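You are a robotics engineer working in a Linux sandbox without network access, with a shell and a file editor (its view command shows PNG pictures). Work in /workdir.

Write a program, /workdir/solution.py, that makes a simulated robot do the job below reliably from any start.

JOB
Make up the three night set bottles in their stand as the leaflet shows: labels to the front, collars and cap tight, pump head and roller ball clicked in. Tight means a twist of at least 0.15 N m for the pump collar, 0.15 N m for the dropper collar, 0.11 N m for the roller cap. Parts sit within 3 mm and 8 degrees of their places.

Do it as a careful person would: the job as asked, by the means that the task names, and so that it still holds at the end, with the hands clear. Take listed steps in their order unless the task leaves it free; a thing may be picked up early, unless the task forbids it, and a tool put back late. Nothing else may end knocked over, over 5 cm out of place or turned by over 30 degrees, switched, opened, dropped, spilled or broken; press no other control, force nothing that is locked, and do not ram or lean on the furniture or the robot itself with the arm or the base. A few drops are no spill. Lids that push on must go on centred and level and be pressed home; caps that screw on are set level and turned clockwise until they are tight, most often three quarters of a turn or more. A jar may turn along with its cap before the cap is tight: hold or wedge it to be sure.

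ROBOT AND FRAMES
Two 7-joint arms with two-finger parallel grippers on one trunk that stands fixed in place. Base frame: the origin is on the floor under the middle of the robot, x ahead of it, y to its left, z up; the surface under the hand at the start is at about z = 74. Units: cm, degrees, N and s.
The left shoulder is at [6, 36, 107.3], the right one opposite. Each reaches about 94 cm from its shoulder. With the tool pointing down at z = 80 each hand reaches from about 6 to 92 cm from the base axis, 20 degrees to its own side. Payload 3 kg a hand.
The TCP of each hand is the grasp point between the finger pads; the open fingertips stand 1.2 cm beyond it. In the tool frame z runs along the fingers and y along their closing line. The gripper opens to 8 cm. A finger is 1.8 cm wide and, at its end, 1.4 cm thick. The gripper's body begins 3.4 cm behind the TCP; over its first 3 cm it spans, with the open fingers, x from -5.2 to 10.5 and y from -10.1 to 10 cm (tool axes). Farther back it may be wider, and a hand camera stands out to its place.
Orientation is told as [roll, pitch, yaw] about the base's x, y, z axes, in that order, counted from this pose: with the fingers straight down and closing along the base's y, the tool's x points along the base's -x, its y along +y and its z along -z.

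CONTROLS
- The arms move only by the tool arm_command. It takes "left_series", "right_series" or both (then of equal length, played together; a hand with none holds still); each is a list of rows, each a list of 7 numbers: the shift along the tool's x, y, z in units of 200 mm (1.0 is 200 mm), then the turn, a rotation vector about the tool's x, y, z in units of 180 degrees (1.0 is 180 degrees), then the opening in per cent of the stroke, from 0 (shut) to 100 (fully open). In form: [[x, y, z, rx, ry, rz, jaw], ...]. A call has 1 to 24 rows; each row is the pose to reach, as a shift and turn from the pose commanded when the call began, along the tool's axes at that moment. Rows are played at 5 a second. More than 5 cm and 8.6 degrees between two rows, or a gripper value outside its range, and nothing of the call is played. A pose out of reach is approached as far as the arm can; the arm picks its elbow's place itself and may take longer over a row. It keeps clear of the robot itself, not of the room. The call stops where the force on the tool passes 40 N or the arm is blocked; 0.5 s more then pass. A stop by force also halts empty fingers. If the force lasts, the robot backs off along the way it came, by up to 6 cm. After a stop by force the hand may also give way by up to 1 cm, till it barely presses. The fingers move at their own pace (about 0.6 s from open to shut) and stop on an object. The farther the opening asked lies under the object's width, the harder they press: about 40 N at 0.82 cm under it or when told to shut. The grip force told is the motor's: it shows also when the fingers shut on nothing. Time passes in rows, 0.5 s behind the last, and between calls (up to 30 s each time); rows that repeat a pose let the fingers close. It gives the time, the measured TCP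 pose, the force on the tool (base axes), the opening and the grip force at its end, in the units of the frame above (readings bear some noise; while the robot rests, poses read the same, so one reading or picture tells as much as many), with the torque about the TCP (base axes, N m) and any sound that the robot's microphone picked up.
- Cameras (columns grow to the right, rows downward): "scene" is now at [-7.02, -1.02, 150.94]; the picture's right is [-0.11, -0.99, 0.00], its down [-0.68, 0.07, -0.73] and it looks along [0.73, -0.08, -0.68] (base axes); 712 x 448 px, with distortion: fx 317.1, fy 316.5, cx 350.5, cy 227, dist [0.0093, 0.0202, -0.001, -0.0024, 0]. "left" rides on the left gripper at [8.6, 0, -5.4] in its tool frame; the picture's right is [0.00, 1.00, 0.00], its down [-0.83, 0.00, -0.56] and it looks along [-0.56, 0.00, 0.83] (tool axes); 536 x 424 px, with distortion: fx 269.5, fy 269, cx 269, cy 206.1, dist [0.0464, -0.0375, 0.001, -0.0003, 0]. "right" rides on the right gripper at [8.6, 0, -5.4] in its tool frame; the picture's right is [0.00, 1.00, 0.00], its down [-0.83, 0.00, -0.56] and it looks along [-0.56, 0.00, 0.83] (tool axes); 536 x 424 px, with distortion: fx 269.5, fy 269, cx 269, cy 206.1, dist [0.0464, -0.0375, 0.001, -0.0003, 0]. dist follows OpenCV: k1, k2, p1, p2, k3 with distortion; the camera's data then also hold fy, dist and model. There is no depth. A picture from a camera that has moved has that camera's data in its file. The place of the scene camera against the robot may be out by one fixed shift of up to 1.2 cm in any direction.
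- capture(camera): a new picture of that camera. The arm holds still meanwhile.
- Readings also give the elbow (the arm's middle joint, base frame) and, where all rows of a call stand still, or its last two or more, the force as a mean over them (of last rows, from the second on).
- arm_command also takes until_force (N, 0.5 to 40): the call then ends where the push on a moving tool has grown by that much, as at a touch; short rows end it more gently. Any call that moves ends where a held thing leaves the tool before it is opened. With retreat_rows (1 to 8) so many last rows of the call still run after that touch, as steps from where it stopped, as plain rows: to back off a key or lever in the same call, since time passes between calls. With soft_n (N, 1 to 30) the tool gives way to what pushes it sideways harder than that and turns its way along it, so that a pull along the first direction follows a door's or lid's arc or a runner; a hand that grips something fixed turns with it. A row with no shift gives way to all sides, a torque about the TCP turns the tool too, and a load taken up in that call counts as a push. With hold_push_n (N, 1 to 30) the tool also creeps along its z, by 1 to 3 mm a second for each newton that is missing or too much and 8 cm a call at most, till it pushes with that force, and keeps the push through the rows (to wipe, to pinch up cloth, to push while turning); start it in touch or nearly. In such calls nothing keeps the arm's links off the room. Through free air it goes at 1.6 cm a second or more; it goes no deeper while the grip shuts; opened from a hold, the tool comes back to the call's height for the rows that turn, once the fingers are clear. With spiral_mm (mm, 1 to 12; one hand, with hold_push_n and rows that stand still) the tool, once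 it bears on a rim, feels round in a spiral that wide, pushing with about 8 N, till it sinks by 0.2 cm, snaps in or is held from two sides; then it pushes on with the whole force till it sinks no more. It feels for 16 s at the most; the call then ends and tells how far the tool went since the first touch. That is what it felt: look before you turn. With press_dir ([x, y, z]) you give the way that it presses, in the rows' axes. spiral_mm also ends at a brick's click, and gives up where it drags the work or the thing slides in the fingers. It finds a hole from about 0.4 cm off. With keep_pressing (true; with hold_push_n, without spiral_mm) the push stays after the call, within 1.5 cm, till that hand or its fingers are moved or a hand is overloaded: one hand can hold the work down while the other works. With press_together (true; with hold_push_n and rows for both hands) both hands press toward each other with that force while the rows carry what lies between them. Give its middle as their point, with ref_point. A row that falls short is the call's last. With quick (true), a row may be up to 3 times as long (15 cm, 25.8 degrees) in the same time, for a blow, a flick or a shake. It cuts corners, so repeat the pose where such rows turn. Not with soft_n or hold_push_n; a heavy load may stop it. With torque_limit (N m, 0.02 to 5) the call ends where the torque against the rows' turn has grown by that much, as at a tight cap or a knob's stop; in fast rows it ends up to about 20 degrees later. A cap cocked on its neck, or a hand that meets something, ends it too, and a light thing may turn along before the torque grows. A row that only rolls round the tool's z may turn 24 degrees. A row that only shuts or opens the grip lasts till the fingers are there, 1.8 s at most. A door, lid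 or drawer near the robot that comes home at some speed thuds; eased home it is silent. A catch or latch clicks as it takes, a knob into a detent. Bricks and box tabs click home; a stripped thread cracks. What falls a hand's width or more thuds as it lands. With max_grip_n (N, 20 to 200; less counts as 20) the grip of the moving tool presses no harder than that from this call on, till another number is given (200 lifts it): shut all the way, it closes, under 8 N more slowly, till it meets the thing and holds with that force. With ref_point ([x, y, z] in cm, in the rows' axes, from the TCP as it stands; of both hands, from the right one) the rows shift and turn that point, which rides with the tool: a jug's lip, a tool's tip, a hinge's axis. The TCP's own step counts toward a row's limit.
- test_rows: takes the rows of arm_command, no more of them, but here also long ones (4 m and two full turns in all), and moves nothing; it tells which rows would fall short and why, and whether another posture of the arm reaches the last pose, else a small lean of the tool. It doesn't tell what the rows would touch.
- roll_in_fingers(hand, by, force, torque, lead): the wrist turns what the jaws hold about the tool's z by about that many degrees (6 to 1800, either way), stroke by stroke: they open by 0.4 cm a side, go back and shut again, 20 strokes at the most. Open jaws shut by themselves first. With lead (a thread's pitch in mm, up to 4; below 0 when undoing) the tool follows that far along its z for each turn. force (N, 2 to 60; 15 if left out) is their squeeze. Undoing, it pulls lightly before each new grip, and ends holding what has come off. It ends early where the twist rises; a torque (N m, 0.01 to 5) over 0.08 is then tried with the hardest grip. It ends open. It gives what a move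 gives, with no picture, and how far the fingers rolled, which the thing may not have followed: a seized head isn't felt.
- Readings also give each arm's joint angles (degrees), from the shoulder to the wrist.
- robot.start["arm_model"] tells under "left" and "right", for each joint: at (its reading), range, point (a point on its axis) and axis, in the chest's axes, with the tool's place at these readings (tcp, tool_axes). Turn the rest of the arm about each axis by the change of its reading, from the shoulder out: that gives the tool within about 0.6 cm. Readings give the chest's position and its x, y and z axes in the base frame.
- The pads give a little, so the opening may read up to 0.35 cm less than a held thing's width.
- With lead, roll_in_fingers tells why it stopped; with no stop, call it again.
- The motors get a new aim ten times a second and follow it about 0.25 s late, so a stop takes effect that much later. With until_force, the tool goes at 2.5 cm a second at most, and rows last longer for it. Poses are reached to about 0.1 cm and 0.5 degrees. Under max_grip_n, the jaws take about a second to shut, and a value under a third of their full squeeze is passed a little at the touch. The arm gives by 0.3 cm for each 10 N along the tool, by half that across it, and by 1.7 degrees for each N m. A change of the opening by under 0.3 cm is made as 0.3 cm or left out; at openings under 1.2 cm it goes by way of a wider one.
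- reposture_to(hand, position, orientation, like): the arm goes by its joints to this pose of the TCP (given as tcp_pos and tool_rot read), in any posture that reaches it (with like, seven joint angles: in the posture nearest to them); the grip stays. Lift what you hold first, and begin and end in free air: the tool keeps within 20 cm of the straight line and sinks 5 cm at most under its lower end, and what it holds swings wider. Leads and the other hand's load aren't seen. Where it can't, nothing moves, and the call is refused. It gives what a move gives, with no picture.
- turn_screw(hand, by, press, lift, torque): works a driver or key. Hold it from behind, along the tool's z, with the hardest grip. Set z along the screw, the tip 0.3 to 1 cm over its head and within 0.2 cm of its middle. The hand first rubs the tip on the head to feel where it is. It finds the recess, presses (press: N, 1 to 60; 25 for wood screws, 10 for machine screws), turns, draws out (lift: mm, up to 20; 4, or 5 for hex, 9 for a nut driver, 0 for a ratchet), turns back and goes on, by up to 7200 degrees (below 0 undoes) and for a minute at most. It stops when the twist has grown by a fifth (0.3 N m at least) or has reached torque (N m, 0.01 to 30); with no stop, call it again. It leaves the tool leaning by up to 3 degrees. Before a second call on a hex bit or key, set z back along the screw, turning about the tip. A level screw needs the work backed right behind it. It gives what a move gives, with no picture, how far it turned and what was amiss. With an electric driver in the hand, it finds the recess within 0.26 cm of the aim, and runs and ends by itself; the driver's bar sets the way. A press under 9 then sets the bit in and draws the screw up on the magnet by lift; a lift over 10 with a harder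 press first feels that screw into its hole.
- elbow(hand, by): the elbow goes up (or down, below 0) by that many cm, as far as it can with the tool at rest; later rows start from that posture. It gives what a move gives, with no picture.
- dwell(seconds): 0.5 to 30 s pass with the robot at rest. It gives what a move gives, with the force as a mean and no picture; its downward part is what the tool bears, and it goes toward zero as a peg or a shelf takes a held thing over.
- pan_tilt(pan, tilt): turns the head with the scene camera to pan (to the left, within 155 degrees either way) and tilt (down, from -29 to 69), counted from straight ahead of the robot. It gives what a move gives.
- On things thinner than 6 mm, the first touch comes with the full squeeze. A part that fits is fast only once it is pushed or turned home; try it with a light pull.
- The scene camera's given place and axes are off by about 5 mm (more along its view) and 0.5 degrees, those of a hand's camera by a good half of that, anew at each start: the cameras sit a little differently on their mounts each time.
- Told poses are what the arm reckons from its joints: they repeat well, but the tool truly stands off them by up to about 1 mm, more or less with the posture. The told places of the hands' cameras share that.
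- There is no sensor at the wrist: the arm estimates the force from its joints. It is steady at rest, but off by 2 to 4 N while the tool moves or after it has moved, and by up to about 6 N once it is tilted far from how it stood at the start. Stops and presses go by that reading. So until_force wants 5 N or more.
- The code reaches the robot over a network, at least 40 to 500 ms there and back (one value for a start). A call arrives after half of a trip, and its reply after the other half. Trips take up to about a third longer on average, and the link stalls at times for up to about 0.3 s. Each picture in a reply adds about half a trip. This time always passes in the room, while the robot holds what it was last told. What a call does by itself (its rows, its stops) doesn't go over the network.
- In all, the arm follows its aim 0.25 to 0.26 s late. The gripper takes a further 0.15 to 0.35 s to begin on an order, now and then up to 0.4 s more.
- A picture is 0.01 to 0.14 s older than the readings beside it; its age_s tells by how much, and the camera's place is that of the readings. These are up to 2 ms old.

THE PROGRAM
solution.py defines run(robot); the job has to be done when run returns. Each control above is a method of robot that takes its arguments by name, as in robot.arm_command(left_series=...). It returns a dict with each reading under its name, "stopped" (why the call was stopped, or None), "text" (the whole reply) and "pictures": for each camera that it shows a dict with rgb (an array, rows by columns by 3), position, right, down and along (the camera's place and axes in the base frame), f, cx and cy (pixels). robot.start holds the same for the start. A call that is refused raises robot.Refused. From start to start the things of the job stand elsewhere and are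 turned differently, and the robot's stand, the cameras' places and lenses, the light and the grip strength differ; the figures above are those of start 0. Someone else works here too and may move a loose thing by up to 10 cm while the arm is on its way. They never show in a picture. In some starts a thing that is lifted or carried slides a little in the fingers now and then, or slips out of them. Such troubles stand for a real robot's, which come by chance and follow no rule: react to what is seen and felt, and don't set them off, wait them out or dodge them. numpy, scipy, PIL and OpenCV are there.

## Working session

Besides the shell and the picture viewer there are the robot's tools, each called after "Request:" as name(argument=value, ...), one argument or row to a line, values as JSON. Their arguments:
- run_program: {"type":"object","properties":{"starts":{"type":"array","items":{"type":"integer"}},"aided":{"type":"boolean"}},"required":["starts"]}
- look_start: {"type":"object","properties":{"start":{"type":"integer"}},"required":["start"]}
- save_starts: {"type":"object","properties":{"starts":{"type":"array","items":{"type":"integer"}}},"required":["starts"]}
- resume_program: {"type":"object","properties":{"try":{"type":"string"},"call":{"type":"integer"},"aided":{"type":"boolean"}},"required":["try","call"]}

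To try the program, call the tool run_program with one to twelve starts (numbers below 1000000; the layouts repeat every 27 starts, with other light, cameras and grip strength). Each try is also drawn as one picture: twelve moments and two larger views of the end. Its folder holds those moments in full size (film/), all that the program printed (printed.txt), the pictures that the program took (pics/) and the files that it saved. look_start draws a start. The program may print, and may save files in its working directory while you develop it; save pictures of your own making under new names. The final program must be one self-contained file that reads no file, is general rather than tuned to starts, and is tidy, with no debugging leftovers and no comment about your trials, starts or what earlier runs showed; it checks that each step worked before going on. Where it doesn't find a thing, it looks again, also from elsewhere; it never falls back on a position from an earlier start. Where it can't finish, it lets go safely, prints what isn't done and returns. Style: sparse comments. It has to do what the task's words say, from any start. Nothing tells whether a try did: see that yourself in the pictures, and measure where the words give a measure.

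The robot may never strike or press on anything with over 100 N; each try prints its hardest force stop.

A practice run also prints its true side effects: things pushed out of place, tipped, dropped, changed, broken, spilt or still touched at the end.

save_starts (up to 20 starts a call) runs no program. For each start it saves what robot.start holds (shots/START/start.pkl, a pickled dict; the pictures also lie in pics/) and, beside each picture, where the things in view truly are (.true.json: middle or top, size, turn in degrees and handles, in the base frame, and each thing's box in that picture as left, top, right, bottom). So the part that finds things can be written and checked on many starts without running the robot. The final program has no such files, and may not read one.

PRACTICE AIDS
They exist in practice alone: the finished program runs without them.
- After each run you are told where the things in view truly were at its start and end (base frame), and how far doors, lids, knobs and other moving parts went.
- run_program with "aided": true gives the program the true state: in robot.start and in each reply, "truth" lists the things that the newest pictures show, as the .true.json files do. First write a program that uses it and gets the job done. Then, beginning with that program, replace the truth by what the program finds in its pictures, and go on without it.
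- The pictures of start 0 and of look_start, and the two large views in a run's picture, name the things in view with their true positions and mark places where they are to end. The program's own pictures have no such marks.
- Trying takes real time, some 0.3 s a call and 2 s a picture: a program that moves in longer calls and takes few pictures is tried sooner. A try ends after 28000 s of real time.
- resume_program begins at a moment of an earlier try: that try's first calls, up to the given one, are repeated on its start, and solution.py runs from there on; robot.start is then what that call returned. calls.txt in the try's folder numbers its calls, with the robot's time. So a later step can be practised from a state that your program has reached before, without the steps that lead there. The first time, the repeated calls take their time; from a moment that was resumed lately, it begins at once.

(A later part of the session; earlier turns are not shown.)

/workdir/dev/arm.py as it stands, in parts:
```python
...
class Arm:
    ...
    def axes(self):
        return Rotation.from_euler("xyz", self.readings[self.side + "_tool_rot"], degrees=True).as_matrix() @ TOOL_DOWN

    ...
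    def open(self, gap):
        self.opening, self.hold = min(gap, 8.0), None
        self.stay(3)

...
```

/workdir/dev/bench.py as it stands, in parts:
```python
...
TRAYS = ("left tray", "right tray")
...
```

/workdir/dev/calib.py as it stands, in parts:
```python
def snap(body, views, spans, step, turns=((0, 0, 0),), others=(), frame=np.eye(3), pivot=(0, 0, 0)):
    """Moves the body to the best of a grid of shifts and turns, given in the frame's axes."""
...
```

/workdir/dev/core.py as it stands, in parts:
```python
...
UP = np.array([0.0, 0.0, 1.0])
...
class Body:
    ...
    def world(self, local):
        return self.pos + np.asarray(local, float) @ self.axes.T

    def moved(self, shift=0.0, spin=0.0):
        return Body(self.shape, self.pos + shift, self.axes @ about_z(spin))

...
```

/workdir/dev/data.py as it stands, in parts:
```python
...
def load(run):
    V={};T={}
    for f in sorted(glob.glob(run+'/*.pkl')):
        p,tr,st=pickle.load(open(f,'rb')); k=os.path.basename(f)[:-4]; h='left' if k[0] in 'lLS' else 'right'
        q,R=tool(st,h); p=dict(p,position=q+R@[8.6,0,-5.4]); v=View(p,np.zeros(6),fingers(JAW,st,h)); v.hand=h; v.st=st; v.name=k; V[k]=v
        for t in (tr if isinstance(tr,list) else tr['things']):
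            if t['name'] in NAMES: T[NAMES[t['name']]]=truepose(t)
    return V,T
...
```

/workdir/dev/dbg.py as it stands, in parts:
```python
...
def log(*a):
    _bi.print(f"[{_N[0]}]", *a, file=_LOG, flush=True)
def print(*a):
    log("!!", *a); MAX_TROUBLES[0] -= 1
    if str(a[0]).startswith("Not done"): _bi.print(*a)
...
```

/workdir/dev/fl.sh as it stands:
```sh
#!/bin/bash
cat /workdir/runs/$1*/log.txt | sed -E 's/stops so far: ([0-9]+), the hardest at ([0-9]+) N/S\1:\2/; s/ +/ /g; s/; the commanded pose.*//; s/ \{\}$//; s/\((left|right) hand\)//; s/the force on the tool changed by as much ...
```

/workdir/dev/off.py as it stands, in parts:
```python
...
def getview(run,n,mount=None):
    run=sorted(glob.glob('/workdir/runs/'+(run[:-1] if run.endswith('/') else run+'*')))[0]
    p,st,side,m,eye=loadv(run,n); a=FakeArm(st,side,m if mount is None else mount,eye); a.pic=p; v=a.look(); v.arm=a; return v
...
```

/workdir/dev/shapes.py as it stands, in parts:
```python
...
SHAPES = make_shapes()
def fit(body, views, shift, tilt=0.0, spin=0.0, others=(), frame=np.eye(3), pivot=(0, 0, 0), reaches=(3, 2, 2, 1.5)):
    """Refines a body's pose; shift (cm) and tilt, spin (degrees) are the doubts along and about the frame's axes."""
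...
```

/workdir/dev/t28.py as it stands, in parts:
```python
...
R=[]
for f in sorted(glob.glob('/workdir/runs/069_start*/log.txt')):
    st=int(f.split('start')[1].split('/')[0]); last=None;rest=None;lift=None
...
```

```bash
cd /workdir/runs; for s in 57 58 60 62; do echo "== $s"; grep -a -E -- "-- (stroke|thread_left)|== (screw|fit_part (pump head|pipette|roller ball))" 088_start$s/log.txt | sed -E 's/ fit\[.*//; s/true //' | awk '/== screw/{p=1} p' | cut -c1-130 | paste - - | cut -c1-230 | tail -32; done 2>&1 | head -130
```

```text
== 57
[494] == screw pump collar	[507] -- stroke pump collar (150, 11, 0.3) 150 False Tz -0.06 
[508] -- thread_left pump collar 0.64 [73.4, 10.5, 85.0] y18.0 t0 stand -95.0	[520] -- stroke pump collar (150, 11, 0.3) 150 False Tz -0.1 
[521] -- thread_left pump collar 0.51 [73.4, 10.6, 84.9] y-131.0 t0 stand -95.0	[528] -- stroke pump collar (150, 11, 0.3) 150 False Tz 0.06 
[529] -- thread_left pump collar 0.35 [73.4, 10.6, 84.7] y79.0 t0 stand -95.0	[539] -- stroke pump collar (150, 11, 0.3) 150 False Tz 0.01 
[540] -- thread_left pump collar 0.25 [73.4, 10.6, 84.6] y-71.0 t0 stand -95.0	[549] -- stroke pump collar (150, 11, 0.3) 150 False Tz -0.01 
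[550] -- thread_left pump collar 0.12 [73.4, 10.6, 84.5] y139.0 t0 stand -95.0	[558] -- stroke pump collar (150, 11, 0.3) 12 True Tz -0.07 
[559] -- thread_left pump collar 0.21 [73.4, 10.6, 84.5] y128.0 t0 stand -95.0	[567] -- stroke pump collar (150, 11, 0.3) 19 True Tz -0.2 
[568] -- thread_left pump collar 0.17 [73.4, 10.6, 84.5] y120.0 t0 stand -95.0	[568] == fit_part pump head
[599] == fit_part pipette	[654] == screw dropper collar
[671] -- stroke dropper collar (150, 11, 0.3) 30 True Tz 0.03 	[672] -- thread_left dropper collar 0.86 [72.9, 4.2, 83.2] y-57.0 t0 stand -95.0
[681] -- stroke dropper collar (25, 18, 1.0) 25 False Tz -0.05 	[682] -- thread_left dropper collar 0.84 [72.9, 4.2, 83.2] y-81.0 t0 stand -95.0
[689] -- stroke dropper collar (150, 11, 0.3) 100 False Tz 0.04 	[690] -- thread_left dropper collar 0.78 [72.9, 4.2, 83.1] y178.0 t0 stand -95.0
[697] -- stroke dropper collar (150, 11, 0.3) 100 False Tz 0.2 	[698] -- thread_left dropper collar 0.71 [72.9, 4.2, 83.0] y79.0 t0 stand -95.0
[710] -- stroke dropper collar (150, 11, 0.3) 100 False Tz -0.08 	[711] -- thread_left dropper collar 0.63 [72.9, 4.2, 82.9] y-21.0 t0 stand -95.0
[719] -- stroke dropper collar (150, 11, 0.3) 100 False Tz -0.03 	[720] -- thread_left dropper collar 0.52 [72.9, 4.2, 82.8] y-120.0 t0 stand -95.0
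[731] -- stroke dropper collar (150, 11, 0.3) 100 False Tz 0.04 	[732] -- thread_left dropper collar 0.40 [72.9, 4.1, 82.8] y143.0 t0 stand -95.0
[742] -- stroke dropper collar (150, 11, 0.3) 100 False Tz -0.02 	[743] -- thread_left dropper collar 0.34 [72.9, 4.2, 82.7] y43.0 t0 stand -95.0
[751] -- stroke dropper collar (150, 11, 0.3) 100 False Tz -0.02 	[752] -- thread_left dropper collar 0.37 [72.9, 4.2, 82.6] y-58.0 t0 stand -95.0
[759] -- stroke dropper collar (150, 11, 0.3) 100 False Tz 0.11 	[760] -- thread_left dropper collar 0.25 [72.9, 4.2, 82.5] y-156.0 t0 stand -95.0
[766] -- stroke dropper collar (150, 11, 0.3) 76 True Tz -0.01 	[767] -- thread_left dropper collar 0.20 [72.9, 4.2, 82.5] y143.0 t0 stand -95.0
[774] -- stroke dropper collar (150, 11, 0.3) 21 True Tz 0.08 	[775] -- thread_left dropper collar 0.22 [72.9, 4.2, 82.5] y141.0 t0 stand -95.0
[775] == fit_part roller ball	[876] == fit_part roller ball
[886] == fit_part roller ball	[938] == screw roller cap
[951] -- stroke roller cap (150, 11, 0.25) 150 False Tz 0.02 	[952] -- thread_left roller cap 0.84 [72.5, -1.8, 83.0] y-179.0 t0 stand -95.0
[959] -- stroke roller cap (150, 11, 0.25) 150 False Tz -0.12 	[960] -- thread_left roller cap 0.68 [72.4, -1.8, 82.9] y31.0 t0 stand -95.0
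[967] -- stroke roller cap (150, 11, 0.25) 150 False Tz 0.02 	[968] -- thread_left roller cap 0.46 [72.4, -1.8, 82.8] y-119.0 t0 stand -95.0
[975] -- stroke roller cap (150, 11, 0.25) 150 False Tz 0.07 	[976] -- thread_left roller cap 0.34 [72.4, -1.8, 82.6] y90.0 t0 stand -95.0
[984] -- stroke roller cap (150, 11, 0.25) 150 False Tz -0.01 	[985] -- thread_left roller cap 0.22 [72.4, -1.7, 82.5] y-60.0 t0 stand -95.0
[994] -- stroke roller cap (150, 11, 0.25) 150 False Tz 0.19 	[995] -- thread_left roller cap 0.08 [72.4, -1.8, 82.4] y151.0 t0 stand -95.0
[1001] -- stroke roller cap (150, 11, 0.25) 20 True Tz -0.02 	[1002] -- thread_left roller cap 0.11 [72.4, -1.8, 82.4] y150.0 t0 stand -95.0
[1009] -- stroke roller cap (150, 11, 0.25) 4 True Tz -0.15 	[1010] -- thread_left roller cap 0.12 [72.4, -1.8, 82.4] y153.0 t0 stand -95.0
== 58
[895] -- thread_left pump collar 0.71 [66.9, 1.4, 85.0] y68.0 t0 stand -91.0	[903] -- stroke pump collar (150, 11, 0.3) 150 False Tz -0.06 
[904] -- thread_left pump collar 0.58 [66.9, 1.4, 84.9] y-80.0 t0 stand -91.0	[913] -- stroke pump collar (150, 11, 0.3) 150 False Tz -0.06 
[914] -- thread_left pump collar 0.52 [66.9, 1.5, 84.7] y130.0 t0 stand -91.0	[922] -- stroke pump collar (150, 11, 0.3) 150 False Tz -0.03 
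[923] -- thread_left pump collar 0.32 [66.9, 1.5, 84.6] y-19.0 t0 stand -91.0	[930] -- stroke pump collar (150, 11, 0.3) 146 True Tz -0.04 
[931] -- thread_left pump collar 0.02 [66.9, 1.5, 84.5] y-165.0 t0 stand -91.0	[938] -- stroke pump collar (150, 11, 0.3) 17 True Tz 0.1 
[939] -- thread_left pump collar 0.04 [66.9, 1.5, 84.5] y178.0 t0 stand -91.0	[939] == fit_part pump head
[968] == fit_part pipette	[1021] == screw dropper collar
[1035] -- stroke dropper collar (150, 11, 0.3) 105 False Tz 0.04 	[1036] -- thread_left dropper collar 0.85 [66.8, -4.9, 83.1] y-136.0 t0 stand -92.0
[1044] -- stroke dropper collar (150, 11, 0.3) 105 False Tz 0.11 	[1045] -- thread_left dropper collar 0.76 [66.8, -4.9, 83.0] y119.0 t0 stand -92.0
[1054] -- stroke dropper collar (150, 11, 0.3) 105 False Tz -0.01 	[1055] -- thread_left dropper collar 0.64 [66.8, -4.9, 83.0] y14.0 t0 stand -92.0
[1063] -- stroke dropper collar (150, 11, 0.3) 105 False Tz 0.11 	[1064] -- thread_left dropper collar 0.56 [66.8, -4.9, 82.9] y-91.0 t0 stand -92.0
[1073] -- stroke dropper collar (150, 11, 0.3) 106 False Tz 0.07 	[1074] -- thread_left dropper collar 0.43 [66.8, -4.9, 82.8] y164.0 t0 stand -92.0
[1083] -- stroke dropper collar (150, 11, 0.3) 105 False Tz 0.04 	[1084] -- thread_left dropper collar 0.37 [66.8, -4.9, 82.7] y59.0 t0 stand -92.0
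[1091] -- stroke dropper collar (150, 11, 0.3) 105 False Tz 0.11 	[1092] -- thread_left dropper collar 0.44 [66.8, -5.0, 82.6] y-46.0 t0 stand -92.0
[1102] -- stroke dropper collar (150, 11, 0.3) 105 False Tz 0.03 	[1103] -- thread_left dropper collar 0.18 [66.8, -4.9, 82.5] y-151.0 t0 stand -92.0
[1112] -- stroke dropper collar (150, 11, 0.3) 70 True Tz -0.02 	[1113] -- thread_left dropper collar 0.27 [66.7, -5.0, 82.5] y142.0 t0 stand -92.0
[1120] -- stroke dropper collar (150, 11, 0.3) 3 True Tz 0.1 	[1121] -- thread_left dropper collar 0.31 [66.8, -4.9, 82.5] y143.0 t0 stand -92.0
[1128] -- stroke dropper collar (150, 11, 0.3) 7 True Tz -0.07 	[1129] -- thread_left dropper collar 0.24 [66.8, -5.0, 82.5] y141.0 t0 stand -92.0
[1129] == fit_part roller ball	[1181] == screw roller cap
[1195] -- stroke roller cap (150, 11, 0.25) 135 False Tz 0.14 	[1196] -- thread_left roller cap 0.88 [66.7, -10.9, 83.0] y-167.0 t0 stand -92.0
[1203] -- stroke roller cap (150, 11, 0.25) 135 False Tz 0.21 	[1204] -- thread_left roller cap 0.77 [66.6, -11.0, 82.9] y59.0 t0 stand -92.0
[1212] -- stroke roller cap (150, 11, 0.25) 135 False Tz 0.18 	[1213] -- thread_left roller cap 0.54 [66.6, -10.9, 82.8] y-76.0 t0 stand -92.0
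[1220] -- stroke roller cap (150, 11, 0.25) 135 False Tz 0.13 	[1221] -- thread_left roller cap 0.47 [66.7, -10.9, 82.7] y149.0 t0 stand -92.0
[1228] -- stroke roller cap (150, 11, 0.25) 135 False Tz 0.14 	[1229] -- thread_left roller cap 0.37 [66.7, -10.9, 82.6] y14.0 t0 stand -91.0
[1237] -- stroke roller cap (150, 11, 0.25) 135 False Tz 0.09 	[1238] -- thread_left roller cap 0.30 [66.7, -10.9, 82.5] y-121.0 t0 stand -91.0
[1244] -- stroke roller cap (150, 11, 0.25) 94 True Tz 0.04 	[1245] -- thread_left roller cap 0.18 [66.6, -10.9, 82.4] y146.0 t0 stand -91.0
[1251] -- stroke roller cap (150, 11, 0.25) 2 True Tz 0.11 	[1252] -- thread_left roller cap 0.28 [66.6, -10.9, 82.4] y149.0 t0 stand -91.0
[1258] -- stroke roller cap (150, 11, 0.25) 3 True Tz 0.09 	[1259] -- thread_left roller cap 0.30 [66.6, -10.9, 82.4] y149.0 t0 stand -91.0
[1266] -- stroke roller cap (150, 11, 0.25) 4 True Tz 0.02 	[1267] -- thread_left roller cap 0.30 [66.6, -10.9, 82.4] y148.0 t0 stand -91.0
[1275] -- stroke roller cap (150, 11, 0.25) 4 True Tz 0.0 	[1276] -- thread_left roller cap 0.27 [66.6, -10.9, 82.4] y151.0 t0 stand -92.0
[1284] -- stroke roller cap (150, 11, 0.25) 6 True Tz 0.02 	[1285] -- thread_left roller cap 0.31 [66.6, -10.9, 82.4] y150.0 t0 stand -92.0
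[1293] -- stroke roller cap (150, 11, 0.25) 6 True Tz 0.12 	[1294] -- thread_left roller cap 0.24 [66.6, -11.0, 82.4] y149.0 t0 stand -92.0
== 60
[356] == screw pump collar	[372] -- stroke pump collar (150, 11, 0.3) 150 False Tz -0.01 
[373] -- thread_left pump collar 0.69 [65.9, 2.9, 85.0] y-4.0 t0 stand -84.0	[379] -- stroke pump collar (150, 11, 0.3) 22 True Tz -0.23 
[380] -- thread_left pump collar 0.69 [65.9, 2.9, 85.0] y-27.0 t0 stand -84.0	[391] -- stroke pump collar (25, 18, 1.0) 25 False Tz -0.19 
[392] -- thread_left pump collar 0.64 [65.9, 2.9, 85.0] y-52.0 t0 stand -84.0	[401] -- stroke pump collar (150, 11, 0.3) 150 False Tz -0.15 
[402] -- thread_left pump collar 0.54 [65.9, 2.9, 84.8] y159.0 t0 stand -84.0	[411] -- stroke pump collar (150, 11, 0.3) 149 False Tz -0.09 
[412] -- thread_left pump collar 0.41 [65.9, 2.9, 84.7] y10.0 t0 stand -84.0	[422] -- stroke pump collar (150, 11, 0.3) 150 False Tz -0.09 
[423] -- thread_left pump collar 0.30 [65.9, 2.8, 84.6] y-139.0 t0 stand -84.0	[430] -- stroke pump collar (150, 11, 0.3) 117 True Tz -0.2 
[431] -- thread_left pump collar 0.15 [65.9, 2.9, 84.5] y104.0 t0 stand -84.0	[440] -- stroke pump collar (150, 11, 0.3) 15 True Tz -0.05 
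[441] -- thread_left pump collar 0.25 [65.9, 2.9, 84.5] y89.0 t0 stand -84.0	[441] == fit_part pump head
[470] == fit_part pipette	[530] == screw dropper collar
[544] -- stroke dropper collar (150, 11, 0.3) 100 False Tz -0.01 	[545] -- thread_left dropper collar 0.80 [66.6, -3.5, 83.1] y-131.0 t0 stand -84.0
[552] -- stroke dropper collar (150, 11, 0.3) 100 False Tz 0.02 	[553] -- thread_left dropper collar 0.73 [66.6, -3.5, 83.1] y129.0 t0 stand -84.0
[561] -- stroke dropper collar (150, 11, 0.3) 100 False Tz 0.01 	[562] -- thread_left dropper collar 0.68 [66.6, -3.5, 83.0] y29.0 t0 stand -84.0
[570] -- stroke dropper collar (150, 11, 0.3) 100 False Tz 0.03 	[571] -- thread_left dropper collar 0.59 [66.6, -3.5, 82.9] y-71.0 t0 stand -84.0
[580] -- stroke dropper collar (150, 11, 0.3) 100 False Tz 0.01 	[581] -- thread_left dropper collar 0.50 [66.5, -3.5, 82.8] y-171.0 t0 stand -84.0
[591] -- stroke dropper collar (150, 11, 0.3) 100 False Tz -0.17 	[592] -- thread_left dropper collar 0.42 [66.6, -3.5, 82.7] y90.0 t0 stand -84.0
[600] -- stroke dropper collar (150, 11, 0.3) 100 False Tz 0.0 	[601] -- thread_left dropper collar 0.35 [66.6, -3.5, 82.6] y-11.0 t0 stand -84.0
[609] -- stroke dropper collar (150, 11, 0.3) 100 False Tz -0.07 	[610] -- thread_left dropper collar 0.22 [66.6, -3.5, 82.5] y-111.0 t0 stand -84.0
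[618] -- stroke dropper collar (150, 11, 0.3) 100 False Tz -0.06 	[619] -- thread_left dropper collar 0.14 [66.6, -3.4, 82.5] y150.0 t0 stand -84.0
[626] -- stroke dropper collar (150, 11, 0.3) 28 True Tz -0.02 	[627] -- thread_left dropper collar 0.34 [66.5, -3.5, 82.5] y141.0 t0 stand -84.0
[634] -- stroke dropper collar (150, 11, 0.3) 2 True Tz -0.12 	[635] -- thread_left dropper collar 0.27 [66.6, -3.5, 82.5] y142.0 t0 stand -84.0
[641] -- stroke dropper collar (150, 11, 0.3) 7 True Tz -0.04 	[642] -- thread_left dropper collar 0.20 [66.6, -3.5, 82.5] y138.0 t0 stand -84.0
[642] == fit_part roller ball	[697] == screw roller cap
[711] -- stroke roller cap (150, 11, 0.25) 135 False Tz 0.02 	[712] -- thread_left roller cap 0.87 [67.2, -9.4, 83.0] y104.0 t0 stand -84.0
[721] -- stroke roller cap (150, 11, 0.25) 135 False Tz 0.05 	[722] -- thread_left roller cap 0.73 [67.2, -9.5, 82.9] y-31.0 t0 stand -84.0
[728] -- stroke roller cap (150, 11, 0.25) 135 False Tz 0.08 	[729] -- thread_left roller cap 0.62 [67.2, -9.4, 82.8] y-166.0 t0 stand -84.0
[736] -- stroke roller cap (150, 11, 0.25) 135 False Tz -0.04 	[737] -- thread_left roller cap 0.49 [67.2, -9.5, 82.7] y59.0 t0 stand -84.0
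[746] -- stroke roller cap (150, 11, 0.25) 135 False Tz -0.06 	[747] -- thread_left roller cap 0.34 [67.2, -9.4, 82.6] y-76.0 t0 stand -84.0
[754] -- stroke roller cap (150, 11, 0.25) 135 False Tz 0.0 	[755] -- thread_left roller cap 0.21 [67.2, -9.4, 82.5] y150.0 t0 stand -84.0
[761] -- stroke roller cap (150, 11, 0.25) 74 True Tz 0.11 	[762] -- thread_left roller cap 0.12 [67.2, -9.4, 82.4] y77.0 t0 stand -84.0
[772] -- stroke roller cap (150, 11, 0.25) 21 True Tz -0.09 	[773] -- thread_left roller cap 0.25 [67.2, -9.4, 82.4] y57.0 t0 stand -84.0
== 62
[381] == screw pump collar	[394] -- stroke pump collar (150, 11, 0.3) 150 False Tz 0.07 
[395] -- thread_left pump collar 0.66 [68.1, 3.3, 85.0] y-5.0 t0 stand -90.0	[404] -- stroke pump collar (150, 11, 0.3) 150 False Tz -0.01 
[405] -- thread_left pump collar 0.55 [68.1, 3.3, 84.9] y-155.0 t0 stand -90.0	[413] -- stroke pump collar (150, 11, 0.3) 150 False Tz -0.01 
[414] -- thread_left pump collar 0.41 [68.1, 3.3, 84.7] y56.0 t0 stand -90.0	[422] -- stroke pump collar (150, 11, 0.3) 150 False Tz 0.07 
[423] -- thread_left pump collar 0.25 [68.1, 3.3, 84.6] y-94.0 t0 stand -90.0	[431] -- stroke pump collar (150, 11, 0.3) 150 False Tz 0.09 
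[432] -- thread_left pump collar 0.19 [68.1, 3.3, 84.5] y117.0 t0 stand -90.0	[440] -- stroke pump collar (150, 11, 0.3) 34 True Tz 0.03 
[441] -- thread_left pump collar 0.08 [68.1, 3.3, 84.5] y98.0 t0 stand -90.0	[451] -- stroke pump collar (150, 11, 0.3) 6 True Tz 0.03 
[452] -- thread_left pump collar 0.16 [68.1, 3.3, 84.5] y95.0 t0 stand -90.0	[452] == fit_part pump head
[484] == fit_part pipette	[544] == screw dropper collar
[549] == screw dropper collar	[553] == screw dropper collar
[557] == screw dropper collar	[561] == screw dropper collar
[565] == screw dropper collar	
```

```bash
cd /workdir/runs; grep -a -A12 HELD 069_start*/log.txt | grep -a -E "HELD|UNDO" | sed 's/069_start//' | cut -c1-150 | head -40; for s in 62 57; do echo == $s; grep -a -E -- "-- (inspect|sits)" 088_start$s/log.txt | cut -c1-330 | sed -E 's/\[[0-9. -]+\] e/e/g' | head -40; done
```

```text
0/log.txt:[257] HELD 3 85.2 84.3 86.1 -106.0 0 83.0 77.7 88.2 -100.0 1 79.8 74.8 84.8 -97.0 0
0/log.txt-[263] UNDO -2.8998254669861865 0.08 85.7 84.8 86.6 -105.0 1 83.4 78.2 88.7 -99.0 1 80.2 75.2 85.3 -95.0 0
0/log.txt-[265] UNDO 0.6010471970194402 -0.05 85.7 84.8 86.6 -105.0 1 83.4 78.2 88.7 -99.0 1 80.2 75.2 85.3 -95.0 0
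0/log.txt:[313] HELD 4 85.2 84.3 86.1 -105.0 0 83.0 77.7 88.2 -99.0 1 79.8 74.8 84.8 -96.0 0
0/log.txt-[320] UNDO -3.100523603294718 0.0 85.7 84.8 86.7 -103.0 0 83.5 78.3 88.7 -97.0 0 80.3 75.3 85.3 -93.0 0
0/log.txt-[322] UNDO 1.1994764030852139 0.15 85.7 84.8 86.7 -103.0 1 83.5 78.3 88.7 -97.0 1 80.3 75.3 85.3 -93.0 0
16/log.txt:[1107] HELD 84 85.2 84.3 86.1 -99.0 0 83.0 77.7 88.2 20.0 1 79.8 74.8 84.8 -89.0 0
16/log.txt-[1113] UNDO 6.799999999999997 -0.13 85.7 84.8 86.6 -96.0 0 83.4 78.2 88.6 23.0 0 80.2 75.2 85.2 -86.0 0
16/log.txt-[1115] UNDO 10.299999999999997 -0.31 85.7 84.8 86.6 -96.0 0 83.5 78.3 88.7 23.0 0 80.3 75.2 85.3 -86.0 0
19/log.txt:[856] HELD 60 85.2 84.3 86.1 -122.0 0 83.0 77.7 88.2 88.0 1 79.8 74.8 84.8 -90.0 0
19/log.txt-[863] UNDO 3.6005235969147833 -0.44 85.7 84.8 86.6 -120.0 0 83.4 78.2 88.6 88.0 0 80.2 75.2 85.2 -88.0 0
19/log.txt-[865] UNDO 7.499999999999972 -0.46 85.7 84.8 86.6 -120.0 0 83.4 78.2 88.6 88.0 0 80.2 75.2 85.3 -88.0 0
19/log.txt:[914] HELD 61 85.2 84.3 86.1 -123.0 0 83.0 77.7 88.2 86.0 1 79.8 74.8 84.8 -92.0 0
19/log.txt-[920] UNDO 3.5999999999999943 -0.39 85.7 84.8 86.6 -120.0 0 83.4 78.2 88.6 88.0 1 80.2 75.2 85.2 -88.0 0
19/log.txt-[922] UNDO 7.799999999999983 -0.31 85.7 84.8 86.6 -120.0 0 83.4 78.2 88.7 88.0 1 80.2 75.2 85.3 -88.0 0
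19/log.txt:[972] HELD 62 85.2 84.3 86.1 -123.0 0 83.0 77.7 88.2 86.0 1 79.8 74.8 84.8 -91.0 0
19/log.txt-[978] UNDO 3.2989527950056328 -0.34 85.8 84.9 86.7 -120.0 0 83.5 78.3 88.7 88.0 1 80.3 75.3 85.3 -88.0 0
19/log.txt-[980] UNDO 7.3010471970194 -0.44 85.8 84.9 86.7 -120.0 1 83.5 78.3 88.7 88.0 1 80.3 75.3 85.3 -88.0 0
19/log.txt:[1029] HELD 63 85.2 84.3 86.1 -122.0 0 83.0 77.7 88.2 87.0 1 79.8 74.8 84.8 -90.0 0
19/log.txt-[1036] UNDO 3.5999999999999943 -0.26 85.7 84.8 86.7 -120.0 1 83.5 78.3 88.7 89.0 1 80.3 75.3 85.3 -88.0 0
19/log.txt-[1038] UNDO 7.700349067090912 -0.25 85.7 84.8 86.7 -120.0 1 83.5 78.3 88.7 89.0 1 80.3 75.3 85.3 -88.0 1
19/log.txt:[1086] HELD 64 85.2 84.3 86.1 -121.0 0 83.0 77.7 88.2 88.0 1 79.8 74.8 84.8 -89.0 0
19/log.txt-[1093] UNDO 3.3000000000000114 -0.37 85.7 84.8 86.6 -119.0 0 83.4 78.2 88.6 89.0 0 80.2 75.2 85.2 -87.0 0
19/log.txt-[1095] UNDO 7.500000000000028 -0.31 85.7 84.8 86.6 -119.0 1 83.4 78.2 88.6 89.0 1 80.2 75.2 85.2 -87.0 0
19/log.txt:[1143] HELD 65 85.2 84.3 86.1 -121.0 0 83.0 77.7 88.2 88.0 1 79.8 74.8 84.8 -89.0 0
19/log.txt-[1149] UNDO 3.59930186688149 -0.57 85.8 84.9 86.7 -119.0 1 83.5 78.3 88.8 89.0 1 80.3 75.3 85.4 -87.0 1
19/log.txt-[1151] UNDO 7.500698133118533 -0.51 85.8 84.9 86.7 -119.0 1 83.5 78.3 88.8 89.0 1 80.3 75.3 85.4 -87.0 1
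19/log.txt:[1200] HELD 66 85.2 84.3 86.1 -119.0 0 83.0 77.7 88.2 90.0 1 79.8 74.8 84.8 -87.0 0
19/log.txt-[1206] UNDO 3.5999999999999943 -0.31 85.7 84.8 86.6 -117.0 0 83.5 78.3 88.7 91.0 0 80.3 75.3 85.3 -86.0 0
19/log.txt-[1208] UNDO 7.301396257730289 -0.34 85.7 84.8 86.6 -117.0 0 83.5 78.3 88.7 91.0 0 80.3 75.3 85.3 -86.0 0
2/log.txt:[926] HELD 70 85.2 84.3 86.1 101.0 0 83.0 77.7 88.2 -144.0 1 79.8 74.8 84.8 -96.0 0
2/log.txt-[932] UNDO -0.8003490670909343 -0.06 85.7 84.8 86.7 104.0 0 83.5 78.3 88.7 -141.0 0 80.3 75.3 85.3 -93.0 0
2/log.txt-[934] UNDO 2.999999999999986 -0.18 85.7 84.8 86.6 104.0 0 83.5 78.3 88.7 -141.0 0 80.3 75.3 85.3 -92.0 0
2/log.txt:[984] HELD 71 85.2 84.3 86.1 101.0 0 83.0 77.7 88.2 -144.0 1 79.8 74.8 84.8 -96.0 0
2/log.txt-[990] UNDO -0.6015708035038756 -0.13 85.7 84.8 86.6 105.0 0 83.4 78.2 88.6 -141.0 0 80.2 75.2 85.2 -93.0 0
2/log.txt-[992] UNDO 2.9989528029805683 -0.24 85.7 84.8 86.6 105.0 0 83.4 78.2 88.6 -141.0 0 80.2 75.2 85.2 -92.0 0
2/log.txt:[1114] HELD 79 85.2 84.3 86.1 123.0 0 83.0 77.7 88.2 -74.0 1 79.8 74.8 84.8 -94.0 0
2/log.txt-[1120] UNDO -0.8000000000000114 -0.1 85.8 84.9 86.7 125.0 0 83.6 78.3 88.8 -73.0 1 80.4 75.4 85.4 -92.0 0
2/log.txt-[1122] UNDO 3.5008726863359385 -0.05 85.8 84.9 86.7 125.0 1 83.6 78.3 88.8 -73.0 1 80.4 75.3 85.4 -92.0 1
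2/log.txt:[1172] HELD 80 85.2 84.3 86.1 123.0 0 83.0 77.7 88.2 -73.0 1 79.8 74.8 84.8 -92.0 0
== 62
[38] -- inspect serum bottle 
[59] -- inspect lotion bottle 
[88] -- inspect lotion bottle lotion  eeyaw -0.6 tilt 0.1/0 fit[0.74]
[88] -- sits lotion bottle True miss [-0.01 -0.04  0.19] eeyaw -0.5 tilt 0.1/0 fit[0.75]
[93] -- inspect serum bottle 
[117] -- inspect serum bottle serum b eeyaw -0.5 tilt 0.3/0 fit[0.58]
[117] -- sits serum bottle True miss [-0.16 -0.05  0.04] eeyaw -0.7 tilt 1.2/0 fit[0.62]
[123] -- inspect eye gel bottle 
[150] -- inspect eye gel bottle eye gel eeyaw -0.0 tilt 0.2/0 fit[0.77]
[150] -- sits eye gel bottle True miss [0.   0.05 0.01] eeyaw 0.2 tilt 0.3/0 fit[0.76]
[154] -- inspect pump stem lotion  eeyaw 0.4 tilt 0.3/0 fit[0.75]
[179] -- inspect pump stem lotion  eeyaw 0.1 tilt 0.4/0 | pump st e[ 0.05 -0.23  0.07] tilt 1.1/3 fit[0.7, 0.6]
[179] -- sits pump stem True miss [ 0.15 -0.15  1.08] e[ 0.04 -0.23  0.09] tilt 2.7/3 fit[0.68]
[183] -- inspect pump collar lotion  eeyaw 0.9 tilt 0.4/0 | pump st e[ 0.02 -0.26  0.02] tilt 2.7/3 fit[0.69, 0.68]
[214] -- inspect pump collar lotion  eeyaw 0.5 tilt 0.6/0 | pump st e[ 0.02 -0.24  0.05] tilt 2.9/2 | pump co e[-0.06 -0.09  0.1 ] tilt 0.9/2 fit[0.77, 0.26, 0.77]
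[386] -- inspect pump collar lotion  eeyaw 0.2 tilt 0.8/0 | pump st e[ 0.07 -0.24  0.35] tilt 3.0/2 | pump co e[-0.02 -0.01  0.29] tilt 1.1/0 fit[0.76, 0.24, 0.57]
[457] -- inspect pump head lotion  eeyaw 0.3 tilt 0.7/0 | pump st e[-0.07 -0.01  0.04] tilt 2.1/0 | pump co e[-0.03 -0.06  0.08] tilt 0.6/0 fit[0.77, 0.7, 0.8]
[484] -- inspect pump head lotion  eeyaw -0.1 tilt 0.7/0 | pump st e[-0.1  -0.03  0.03] tilt 2.1/0 | pump co e[-0.06 -0.09  0.09] tilt 0.4/0 | pump he eeyaw 2.5 tilt 0.4/0 fit[0.78, 0.0, 0.79, 0.58]
[484] -- sits pump head True miss [-0.07 -0.03  0.05] eeyaw 0.8 tilt 0.3/0 fit[0.63]
[489] -- inspect pipette serum b eeyaw 0.4 tilt 0.8/0 fit[0.55]
[515] -- inspect pipette serum b eeyaw 0.4 tilt 1.7/0 | pipette e[0.05 0.   0.1 ] tilt 1.1/0 fit[0.64, 0.75]
[515] -- sits pipette True miss [-0.12 -0.06  0.17] e[ 0.04 -0.01  0.15] tilt 1.1/0 fit[0.74]
[519] -- inspect dropper collar serum b eeyaw 0.0 tilt 2.3/0 | pipette e[ 0.07 -0.05  0.08] tilt 0.7/0 fit[0.63, 0.78]
[549] -- inspect dropper collar serum b eeyaw 0.0 tilt 2.4/0 | pipette e[-0.02 -0.04  0.06] tilt 0.4/0 | dropper e[-0.05 -0.04  0.18] tilt 0.2/0 fit[0.67, 0.73, 0.64]
[553] -- inspect dropper collar serum b eeyaw -0.1 tilt 2.0/0 | pipette e[-0.01 -0.08  0.07] tilt 0.1/0 | dropper e[-0.05 -0.09  0.16] tilt 0.2/0 fit[0.63, 0.88, 0.77]
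[557] -- inspect dropper collar serum b eeyaw 0.4 tilt 2.0/0 | pipette e[-0.02 -0.06  0.12] tilt 0.4/0 | dropper e[-0.06 -0.07  0.22] tilt 0.1/0 fit[0.62, 0.85, 0.86]
[561] -- inspect dropper collar serum b eeyaw 0.2 tilt 2.1/0 | pipette e[ 0.02 -0.08  0.09] tilt 0.1/0 | dropper e[-0.03 -0.09  0.2 ] tilt 0.1/0 fit[0.62, 0.87, 0.74]
[565] -- inspect dropper collar serum b eeyaw 0.0 tilt 2.3/0 | pipette e[ 0.02 -0.07  0.07] tilt 0.3/0 | dropper e[-0.02 -0.09  0.15] tilt 0.3/0 fit[0.65, 0.81, 0.63]
[569] -- inspect dropper collar serum b eeyaw 0.1 tilt 2.1/0 | pipette e[-0.01 -0.07  0.1 ] tilt 0.3/0 | dropper e[-0.04 -0.08  0.2 ] tilt 0.2/0 fit[0.61, 0.88, 0.82]
== 57
[33] -- inspect lotion bottle 
[60] -- inspect lotion bottle lotion  eeyaw 1.8 tilt 0.4/0 fit[0.66]
[60] -- sits lotion bottle True miss [-0.02  0.    0.12] eeyaw 2.3 tilt 0.5/0 fit[0.67]
[66] -- inspect serum bottle 
[92] -- inspect serum bottle serum b eeyaw -0.5 tilt 0.2/0 fit[0.73]
[92] -- sits serum bottle True miss [-0.02 -0.    0.06] eeyaw -0.6 tilt 0.3/0 fit[0.73]
[99] -- inspect eye gel bottle 
[126] -- inspect eye gel bottle eye gel eeyaw 0.2 tilt 0.6/0 fit[0.69]
[126] -- sits eye gel bottle True miss [-0.02  0.08 -0.08] eeyaw 0.3 tilt 0.9/0 fit[0.67]
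[130] -- inspect pump stem lotion  eeyaw 2.5 tilt 0.5/0 fit[0.62]
[154] -- inspect pump stem lotion  eeyaw 2.4 tilt 0.2/0 | pump st e[ 0.   -0.17  0.11] tilt 1.2/4 fit[0.62, 0.42]
[154] -- sits pump stem True miss [ 0.14 -0.18  1.08] e[ 0.   -0.16  0.14] tilt 2.5/4 fit[0.48]
[158] -- inspect pump collar lotion  eeyaw 2.6 tilt 0.4/0 | pump st e[-0.01 -0.15  0.14] tilt 2.7/4 fit[0.59, 0.5]
[245] -- inspect pump collar lotion  eeyaw 0.9 tilt 1.3/0 | pump st e[-0.13 -0.27  0.16] tilt 2.8/2 | pump co e[0.01 0.01 0.04] tilt 0.1/2 fit[0.38, 0.15, 0.66]
[499] -- inspect pump collar lotion  eeyaw 1.5 tilt 1.0/0 | pump st e[-0.12 -0.16  0.46] tilt 2.6/2 | pump co e[0.01 0.03 0.24] tilt 0.3/0 fit[0.58, 0.22, 0.64]
[573] -- inspect pump head lotion  eeyaw 2.4 tilt 1.1/0 | pump st e[-0.09  0.07  0.18] tilt 2.5/0 | pump co e[ 0.   -0.06  0.16] tilt 0.1/0 fit[0.56, 0.48, 0.61]
[599] -- inspect pump head lotion  eeyaw 2.4 tilt 0.8/0 | pump st e[-0.03  0.07  0.16] tilt 2.5/0 | pump co e[0.09 0.01 0.08] tilt 0.1/0 | pump he eeyaw 1.3 tilt 0.6/0 fit[0.62, 0.0, 0.66, 0.33]
[599] -- sits pump head True miss [-0.03 -0.04 -0.13] eeyaw 1.5 tilt 0.5/0 fit[0.51]
[605] -- inspect pipette serum b eeyaw 0.4 tilt 0.2/0 fit[0.7]
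[629] -- inspect pipette serum b eeyaw 0.3 tilt 0.5/0 | pipette e[0.06 0.08 0.14] tilt 0.3/0 fit[0.68, 0.84]
[629] -- sits pipette True miss [-0.05  0.06  0.15] e[0.06 0.08 0.18] tilt 0.5/0 fit[0.84]
[633] -- inspect dropper collar serum b eeyaw -0.1 tilt 0.6/0 | pipette e[0.08 0.05 0.17] tilt 0.9/0 fit[0.65, 0.85]
[659] -- inspect dropper collar serum b eeyaw 0.2 tilt 0.4/0 | pipette e[0.1  0.09 0.14] tilt 1.1/0 | dropper e[0.05 0.11 0.15] tilt 0.1/0 fit[0.72, 0.87, 0.84]
[780] -- inspect roller ball eye gel eeyaw 0.4 tilt 0.8/0 fit[0.69]
[880] -- inspect roller ball eye gel eeyaw 0.4 tilt 0.1/0 fit[0.76]
[890] -- inspect roller ball eye gel eeyaw 0.6 tilt 0.1/0 fit[0.79]
[915] -- inspect roller ball eye gel eeyaw 0.7 tilt 0.3/0 | roller  e[ 0.1   0.23 -0.14] tilt 0.4/0 fit[0.67, 0.57]
[915] -- sits roller ball True miss [-0.04 -0.01  0.14] e[-0.05  0.11  0.17] tilt 0.5/0 fit[0.68]
[919] -- inspect roller cap eye gel eeyaw 0.4 tilt 0.5/0 | roller  e[-0.04  0.12  0.2 ] tilt 0.6/0 fit[0.67, 0.69]
[943] -- inspect roller cap eye gel eeyaw 0.8 tilt 0.4/0 | roller  e[0.06 0.14 0.18] tilt 0.6/0 | roller  e[0.06 0.08 0.18] tilt 0.2/0 fit[0.71, 0.0, 0.79]
```

```bash
cd /workdir/runs; python3 - <<'E'
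import glob,pickle
for s in (56,57,58,60,62,64):
    out=[];last=None
    for f in sorted(glob.glob(f'088_start{s}/v*.pkl')):
        r=pickle.load(open(f,'rb'))[1]; t=r.get('truth') or []; t=t if isinstance(t,list) else t['things']; t={x['name']:x for x in t}
        if all(k in t for k in('pump stem','lotion bottle','pump collar')) and t['pump collar']['centre'][2]<85.15 and t['pump collar']['centre'][2]>84:
            b=t['lotion bottle']['yaw']; h=t.get('pump head')
            on=h and h['centre'][2]>86
            row=(round((t['pump stem']['yaw']-b)%360), round(h['yaw']-b) if on else None, t['pump collar']['centre'][2])
            if row!=last: out.append(f"{r['t']:.0f}s:{row[0]}({row[0]%22.5:.0f})/{row[1]}/{row[2]}")
            last=row
    print(s,' '.join(out))
E
```

```text
56 1589s:38(16)/None/85.1 1614s:13(13)/None/85.0 1628s:340(2)/None/84.9 1644s:314(22)/None/84.7 1661s:287(17)/None/84.6 1676s:264(16)/None/84.5 1687s:263(16)/None/84.5 1695s:262(14)/None/84.5 1724s:262(14)/-1/84.5 1875s:262(14)/-2/84.5 1888s:261(14)/-2/84.5 1942s:260(12)/-3/84.5 2030s:259(12)/-4/84.5 2106s:259(12)/-5/84.5 2116s:258(10)/-5/84.5 2200s:258(10)/-6/84.5 2209s:257(10)/-6/84.5 2289s:257(10)/-7/84.5 2318s:256(8)/-7/84.5
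57 678s:104(14)/None/85.1 703s:75(8)/None/85.0 723s:44(22)/None/84.9 740s:10(10)/None/84.7 758s:339(2)/None/84.6 775s:320(5)/None/84.5 796s:319(4)/None/84.5 824s:319(4)/-1/84.5 844s:320(5)/-1/84.5 979s:320(5)/0/84.5 1081s:321(6)/0/84.5 1162s:321(6)/1/84.5 1446s:322(7)/1/84.5
58 1234s:104(14)/None/85.1 1262s:72(4)/None/85.0 1278s:43(20)/None/84.9 1299s:10(10)/None/84.7 1315s:339(2)/None/84.6 1331s:320(5)/None/84.5 1343s:318(3)/None/84.5 1376s:318(3)/-1/84.5 1396s:319(4)/-2/84.5 1556s:321(6)/0/84.5 1812s:322(7)/0/84.5 1827s:321(6)/-1/84.5 1842s:321(6)/0/84.5 1908s:322(7)/1/84.5
60 546s:59(14)/None/85.1 574s:29(6)/None/85.0 583s:22(22)/None/85.0 598s:20(20)/None/85.0 613s:358(20)/None/84.8 631s:325(10)/None/84.7 653s:316(1)/None/84.6 667s:307(14)/None/84.5 709s:307(14)/0/84.5 730s:305(12)/-1/84.5 859s:305(12)/-2/84.5 898s:304(12)/-2/84.5 915s:304(12)/-3/84.5 944s:303(10)/-3/84.5 971s:303(10)/-4/84.5 1043s:302(10)/-4/84.5 1116s:302(10)/-5/84.5 1146s:301(8)/-5/84.5 1160s:301(8)/-6/84.5
62 693s:59(14)/None/85.1 723s:30(8)/None/85.0 743s:358(20)/None/84.9 762s:327(12)/None/84.7 781s:297(4)/None/84.6 800s:276(6)/None/84.5 815s:275(5)/None/84.5 868s:275(5)/-2/84.5 894s:275(5)/-3/84.5
64 1214s:172(14)/None/85.1 1234s:164(6)/None/85.1 1248s:158(0)/None/85.1 1262s:131(18)/None/84.9 1277s:106(16)/None/84.8 1290s:75(8)/None/84.7 1306s:47(2)/None/84.6 1319s:34(12)/None/84.5 1331s:33(10)/None/84.5 1340s:32(10)/None/84.5 1371s:32(10)/-4/84.5 1391s:32(10)/-2/84.5 1544s:32(10)/-3/84.5 1597s:31(8)/-3/84.5 1640s:31(8)/-4/84.5
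```

```bash
cd /workdir/dev; nproc; grep -a -h -E "^\[[0-9]+\] !!" ../runs/080_start*/log.txt ../runs/088_start*/log.txt ../runs/069_start*/log.txt ../runs/068_start*/log.txt | sed -E 's/^\[[0-9]+\] //' | sort | uniq -c | sort -rn | head -30
cat > t30.py <<'E'
FILES=['core.py','shapes.py','arm.py','calib.py','find.py','bench.py','job.py']
exec(open('off.py').read())
from multiprocessing import Pool
cv2.setNumThreads(1)
def one(f):
    run=f.split('/')[-2]; rows=[]
    for l in open(f,errors='ignore'):
        w=l.split()
        if len(w)>2 and w[1]=='REST': rows.append((int(w[3]),float(w[4]),float(w[8])))
    res=[]
    for n,z,t in rows[:70]:
        v=getview(run+'/',n); st=v.arm.readings['state']
        th={k:Body(SHAPES[k.split()[-1] if k in TRAYS else k],*p) for k,p in st['things'].items()}
        others=[th[k] for k in ('stand',*st['mounted'][:-1])]
        b=th['lotion bottle']; seat=b.world((0,0,8.75)); F=th['stand'].axes
        b2=b.moved(); c0=Body(SHAPES['pump collar'],seat+.85*UP,F)
        sb=fit(b2,[v],(.1,.03,.03),0,1,[th['stand'],th['pump stem'],c0],F)
        seat2=seat+F[:,0]*((b2.pos-b.pos)@F[:,0])
        out=[z,t,sb]
        for kind in range(3):
            c=Body(c0.shape,seat2+.85*UP,F)
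            if kind==0:
                snap(c,[v],(.1,.1,(-.4,.6)),.05,others=others); sh=fit(c,[v],(.1,.1,.1),3,0,others)
            if kind==1:
                snap(c,[v],(0,0,(-.4,.6)),.05,others=others); sh=fit(c,[v],(.05,.03,.2),3,0,others,F)
            if kind==2:
                snap(c,[v],(0,0,(-.4,.6)),.05,others=others); sh=fit(c,[v],(.03,.01,.2),3,0,others,F,(0,0,.9))
            out+=[sh,c.world((0,0,.9))[2]-.9-seat[2],c.tilt,*(c.axes[:,2]@F)[:2]*57.3]
        res.append(out)
    return run,np.array(res)
R=dict(Pool(4).map(one,sorted(glob.glob('/workdir/runs/069_start*/log.txt'))))
pickle.dump(R,open('/tmp/R30.pkl','wb'))
E
time python3 t30.py
```

```text
2
     14 !! the serum bottle doesn't sit right
      6 !! there is no room to turn the dropper collar
      6 !! the pump collar doesn't find its thread
      6 !! the grip missed the pump collar
      4 !! the pump stem can't be found
      3 !! the roller cap can't be found
      3 !! the roller ball doesn't go in
      3 !! the left arm was stopped: stopped in row 2 (left hand): the force on the tool changed by as much as was asked; the commanded pose now lies on the row's line, as far along as the tool got
      3 !! Not done: pump collar, pump head, pipette, dropper collar, roller ball, roller cap
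      2 !! the serum bottle slipped out of the fingers
      2 !! the left arm was stopped: stopped in row 6 (left hand): the force on the tool changed by as much as was asked; the commanded pose now lies on the row's line, as far along as the tool got
      2 !! the left arm doesn't get to its place
      2 !! Not done: serum bottle, eye gel bottle, pump stem, pump collar, pump head, pipette, dropper collar, roller ball, roller cap
      1 !! the stand has moved
      1 !! the roller cap isn't on its thread
      1 !! the roller cap is no longer where it was
      1 !! the roller ball has moved
      1 !! the roller ball doesn't click in
      1 !! the pump stem is no longer where it was
      1 !! the pump stem doesn't sit right
      1 !! the pump stem doesn't go in
      1 !! the pump collar isn't on its thread
      1 !! the pump collar is no longer where it was
      1 !! the pump collar has moved
      1 !! the left arm was stopped: stopped in row 4 (left hand): the force on the tool changed by as much as was asked; the commanded pose now lies on the row's line, as far along as the tool got
      1 !! the left arm was stopped: stopped in row 3 (left hand): the force on the tool changed by as much as was asked; the commanded pose now lies on the row's line, as far along as the tool got
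      1 !! the grip missed the pump stem
      1 !! the eye gel bottle slipped out of the fingers
      1 !! the dropper collar doesn't get tight
      1 !! Not done: pump stem, pump collar, pump head, pipette, dropper collar, roller ball, roller cap
real	0m28.450s
user	0m51.821s
sys	0m3.997s
```

```bash
cd /workdir/dev; cat > t31.py <<'E'
import pickle,numpy as np
np.set_printoptions(linewidth=200,suppress=True,precision=2)
R=pickle.load(open('/tmp/R30.pkl','rb'))
for kind in range(3):
    D=[]
    for run,r in R.items():
        r=r[r[:,0]<85.55]; o=3+5*kind; h=r[:,o+1]
        D.append(np.c_[r[:,0]<85.29,h-np.median(h),r[:,o+2],r[:,o],r[:,o+3],r[:,o+4],r[:,2]])
    D=np.vstack(D); c=D[:,0]==1
    print('kind',kind,c.sum(),(~c).sum()); q=[1,5,10,25,50,75,90,95,99]
    for i,n in ((1,'h'),(2,'tilt'),(3,'share')): print(' ',n,'caught',np.percentile(D[c,i],q),'loose',np.percentile(D[~c,i],q))
    for th,tt,h2 in ((-.07,0,0),(-.05,0,0),(-.07,1,0),(-.07,1.2,.0),(-.07,1.0,.05),(-.09,1.0,-.03)):
        p=(D[:,1]<th)|((D[:,2]<tt)&(D[:,1]<h2))|(D[:,3]<.35); print('  rule',th,tt,h2,'miss %.3f false %.3f'%(1-p[c].mean(),p[~c].mean()))
print({k[9:]:(np.percentile(r[:,2],[5,50]),np.percentile(r[:,8],[5,50])) for k,r in R.items()})
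E
python3 t31.py; grep -a -B12 -A3 "slipped" ../runs/088_start*/log.txt | grep -a -E "slipped|FAILED|pick" | cut -c1-200
```

```text
kind 0 153 669
  h caught [-0.4  -0.38 -0.23 -0.2  -0.17 -0.13 -0.08 -0.04  0.2 ] loose [-0.36 -0.11 -0.06 -0.02  0.01  0.06  0.14  0.21  0.39]
  tilt caught [0.04 0.15 0.19 0.3  0.47 0.72 0.88 1.12 2.09] loose [0.18 0.34 0.48 0.79 1.26 1.73 2.48 3.29 4.16]
  share caught [0.17 0.23 0.37 0.66 0.74 0.79 0.82 0.83 0.86] loose [0.21 0.25 0.31 0.63 0.73 0.79 0.82 0.83 0.86]
  rule -0.07 0 0 miss 0.065 false 0.146
  rule -0.05 0 0 miss 0.046 false 0.172
  rule -0.07 1 0 miss 0.026 false 0.242
  rule -0.07 1.2 0.0 miss 0.026 false 0.284
  rule -0.07 1.0 0.05 miss 0.026 false 0.357
  rule -0.09 1.0 -0.03 miss 0.033 false 0.175
kind 1 153 669
  h caught [-0.51 -0.47 -0.38 -0.23 -0.19 -0.16 -0.12 -0.01  0.37] loose [-0.1  -0.07 -0.05 -0.02  0.01  0.06  0.15  0.23  0.39]
  tilt caught [0.11 0.16 0.2  0.32 0.54 0.89 1.24 1.35 1.66] loose [0.16 0.31 0.47 0.75 1.14 1.64 2.15 3.04 4.05]
  share caught [0.15 0.2  0.28 0.61 0.7  0.77 0.81 0.84 0.86] loose [0.15 0.21 0.24 0.57 0.7  0.76 0.8  0.82 0.84]
  rule -0.07 0 0 miss 0.020 false 0.205
  rule -0.05 0 0 miss 0.013 false 0.244
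  rule -0.07 1 0 miss 0.013 false 0.342
  rule -0.07 1.2 0.0 miss 0.007 false 0.386
  rule -0.07 1.0 0.05 miss 0.013 false 0.462
  rule -0.09 1.0 -0.03 miss 0.013 false 0.241
kind 2 153 669
  h caught [-0.52 -0.47 -0.38 -0.23 -0.18 -0.15 -0.11 -0.02  0.37] loose [-0.12 -0.08 -0.06 -0.03  0.02  0.06  0.15  0.25  0.38]
  tilt caught [0.08 0.14 0.21 0.36 0.58 0.9  1.2  1.57 1.73] loose [0.12 0.33 0.45 0.81 1.26 1.73 2.21 2.61 3.83]
  share caught [0.16 0.2  0.24 0.57 0.7  0.76 0.79 0.83 0.87] loose [0.14 0.18 0.23 0.44 0.66 0.75 0.79 0.81 0.84]
  rule -0.07 0 0 miss 0.026 false 0.272
  rule -0.05 0 0 miss 0.013 false 0.327
  rule -0.07 1 0 miss 0.013 false 0.362
  rule -0.07 1.2 0.0 miss 0.013 false 0.399
  rule -0.07 1.0 0.05 miss 0.013 false 0.441
  rule -0.09 1.0 -0.03 miss 0.013 false 0.291
{'0': (array([0.34, 0.41]), array([0.16, 0.23])), '11': (array([0.76, 0.82]), array([0.7 , 0.77])), '14': (array([0.61, 0.66]), array([0.51, 0.64])), '16': (array([0.79, 0.85]), array([0.47, 0.72])), '19': (array([0.4 , 0.73]), array([0.24, 0.68])), '2': (array([0.73, 0.83]), array([0.68, 0.8 ])), '21': (array([0.37, 0.83]), array([0.64, 0.73])), '24': (array([0.24, 0.82]), array([0.13, 0.69])), '3': (array([0.67, 0.78]), array([0.46, 0.59])), '5': (array([0.28, 0.81]), array([0.2 , 0.75])), '7': (array([0.7 , 0.82]), array([0.3 , 0.65])), '9': (array([0.77, 0.81]), array([0.32, 0.75]))}
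```

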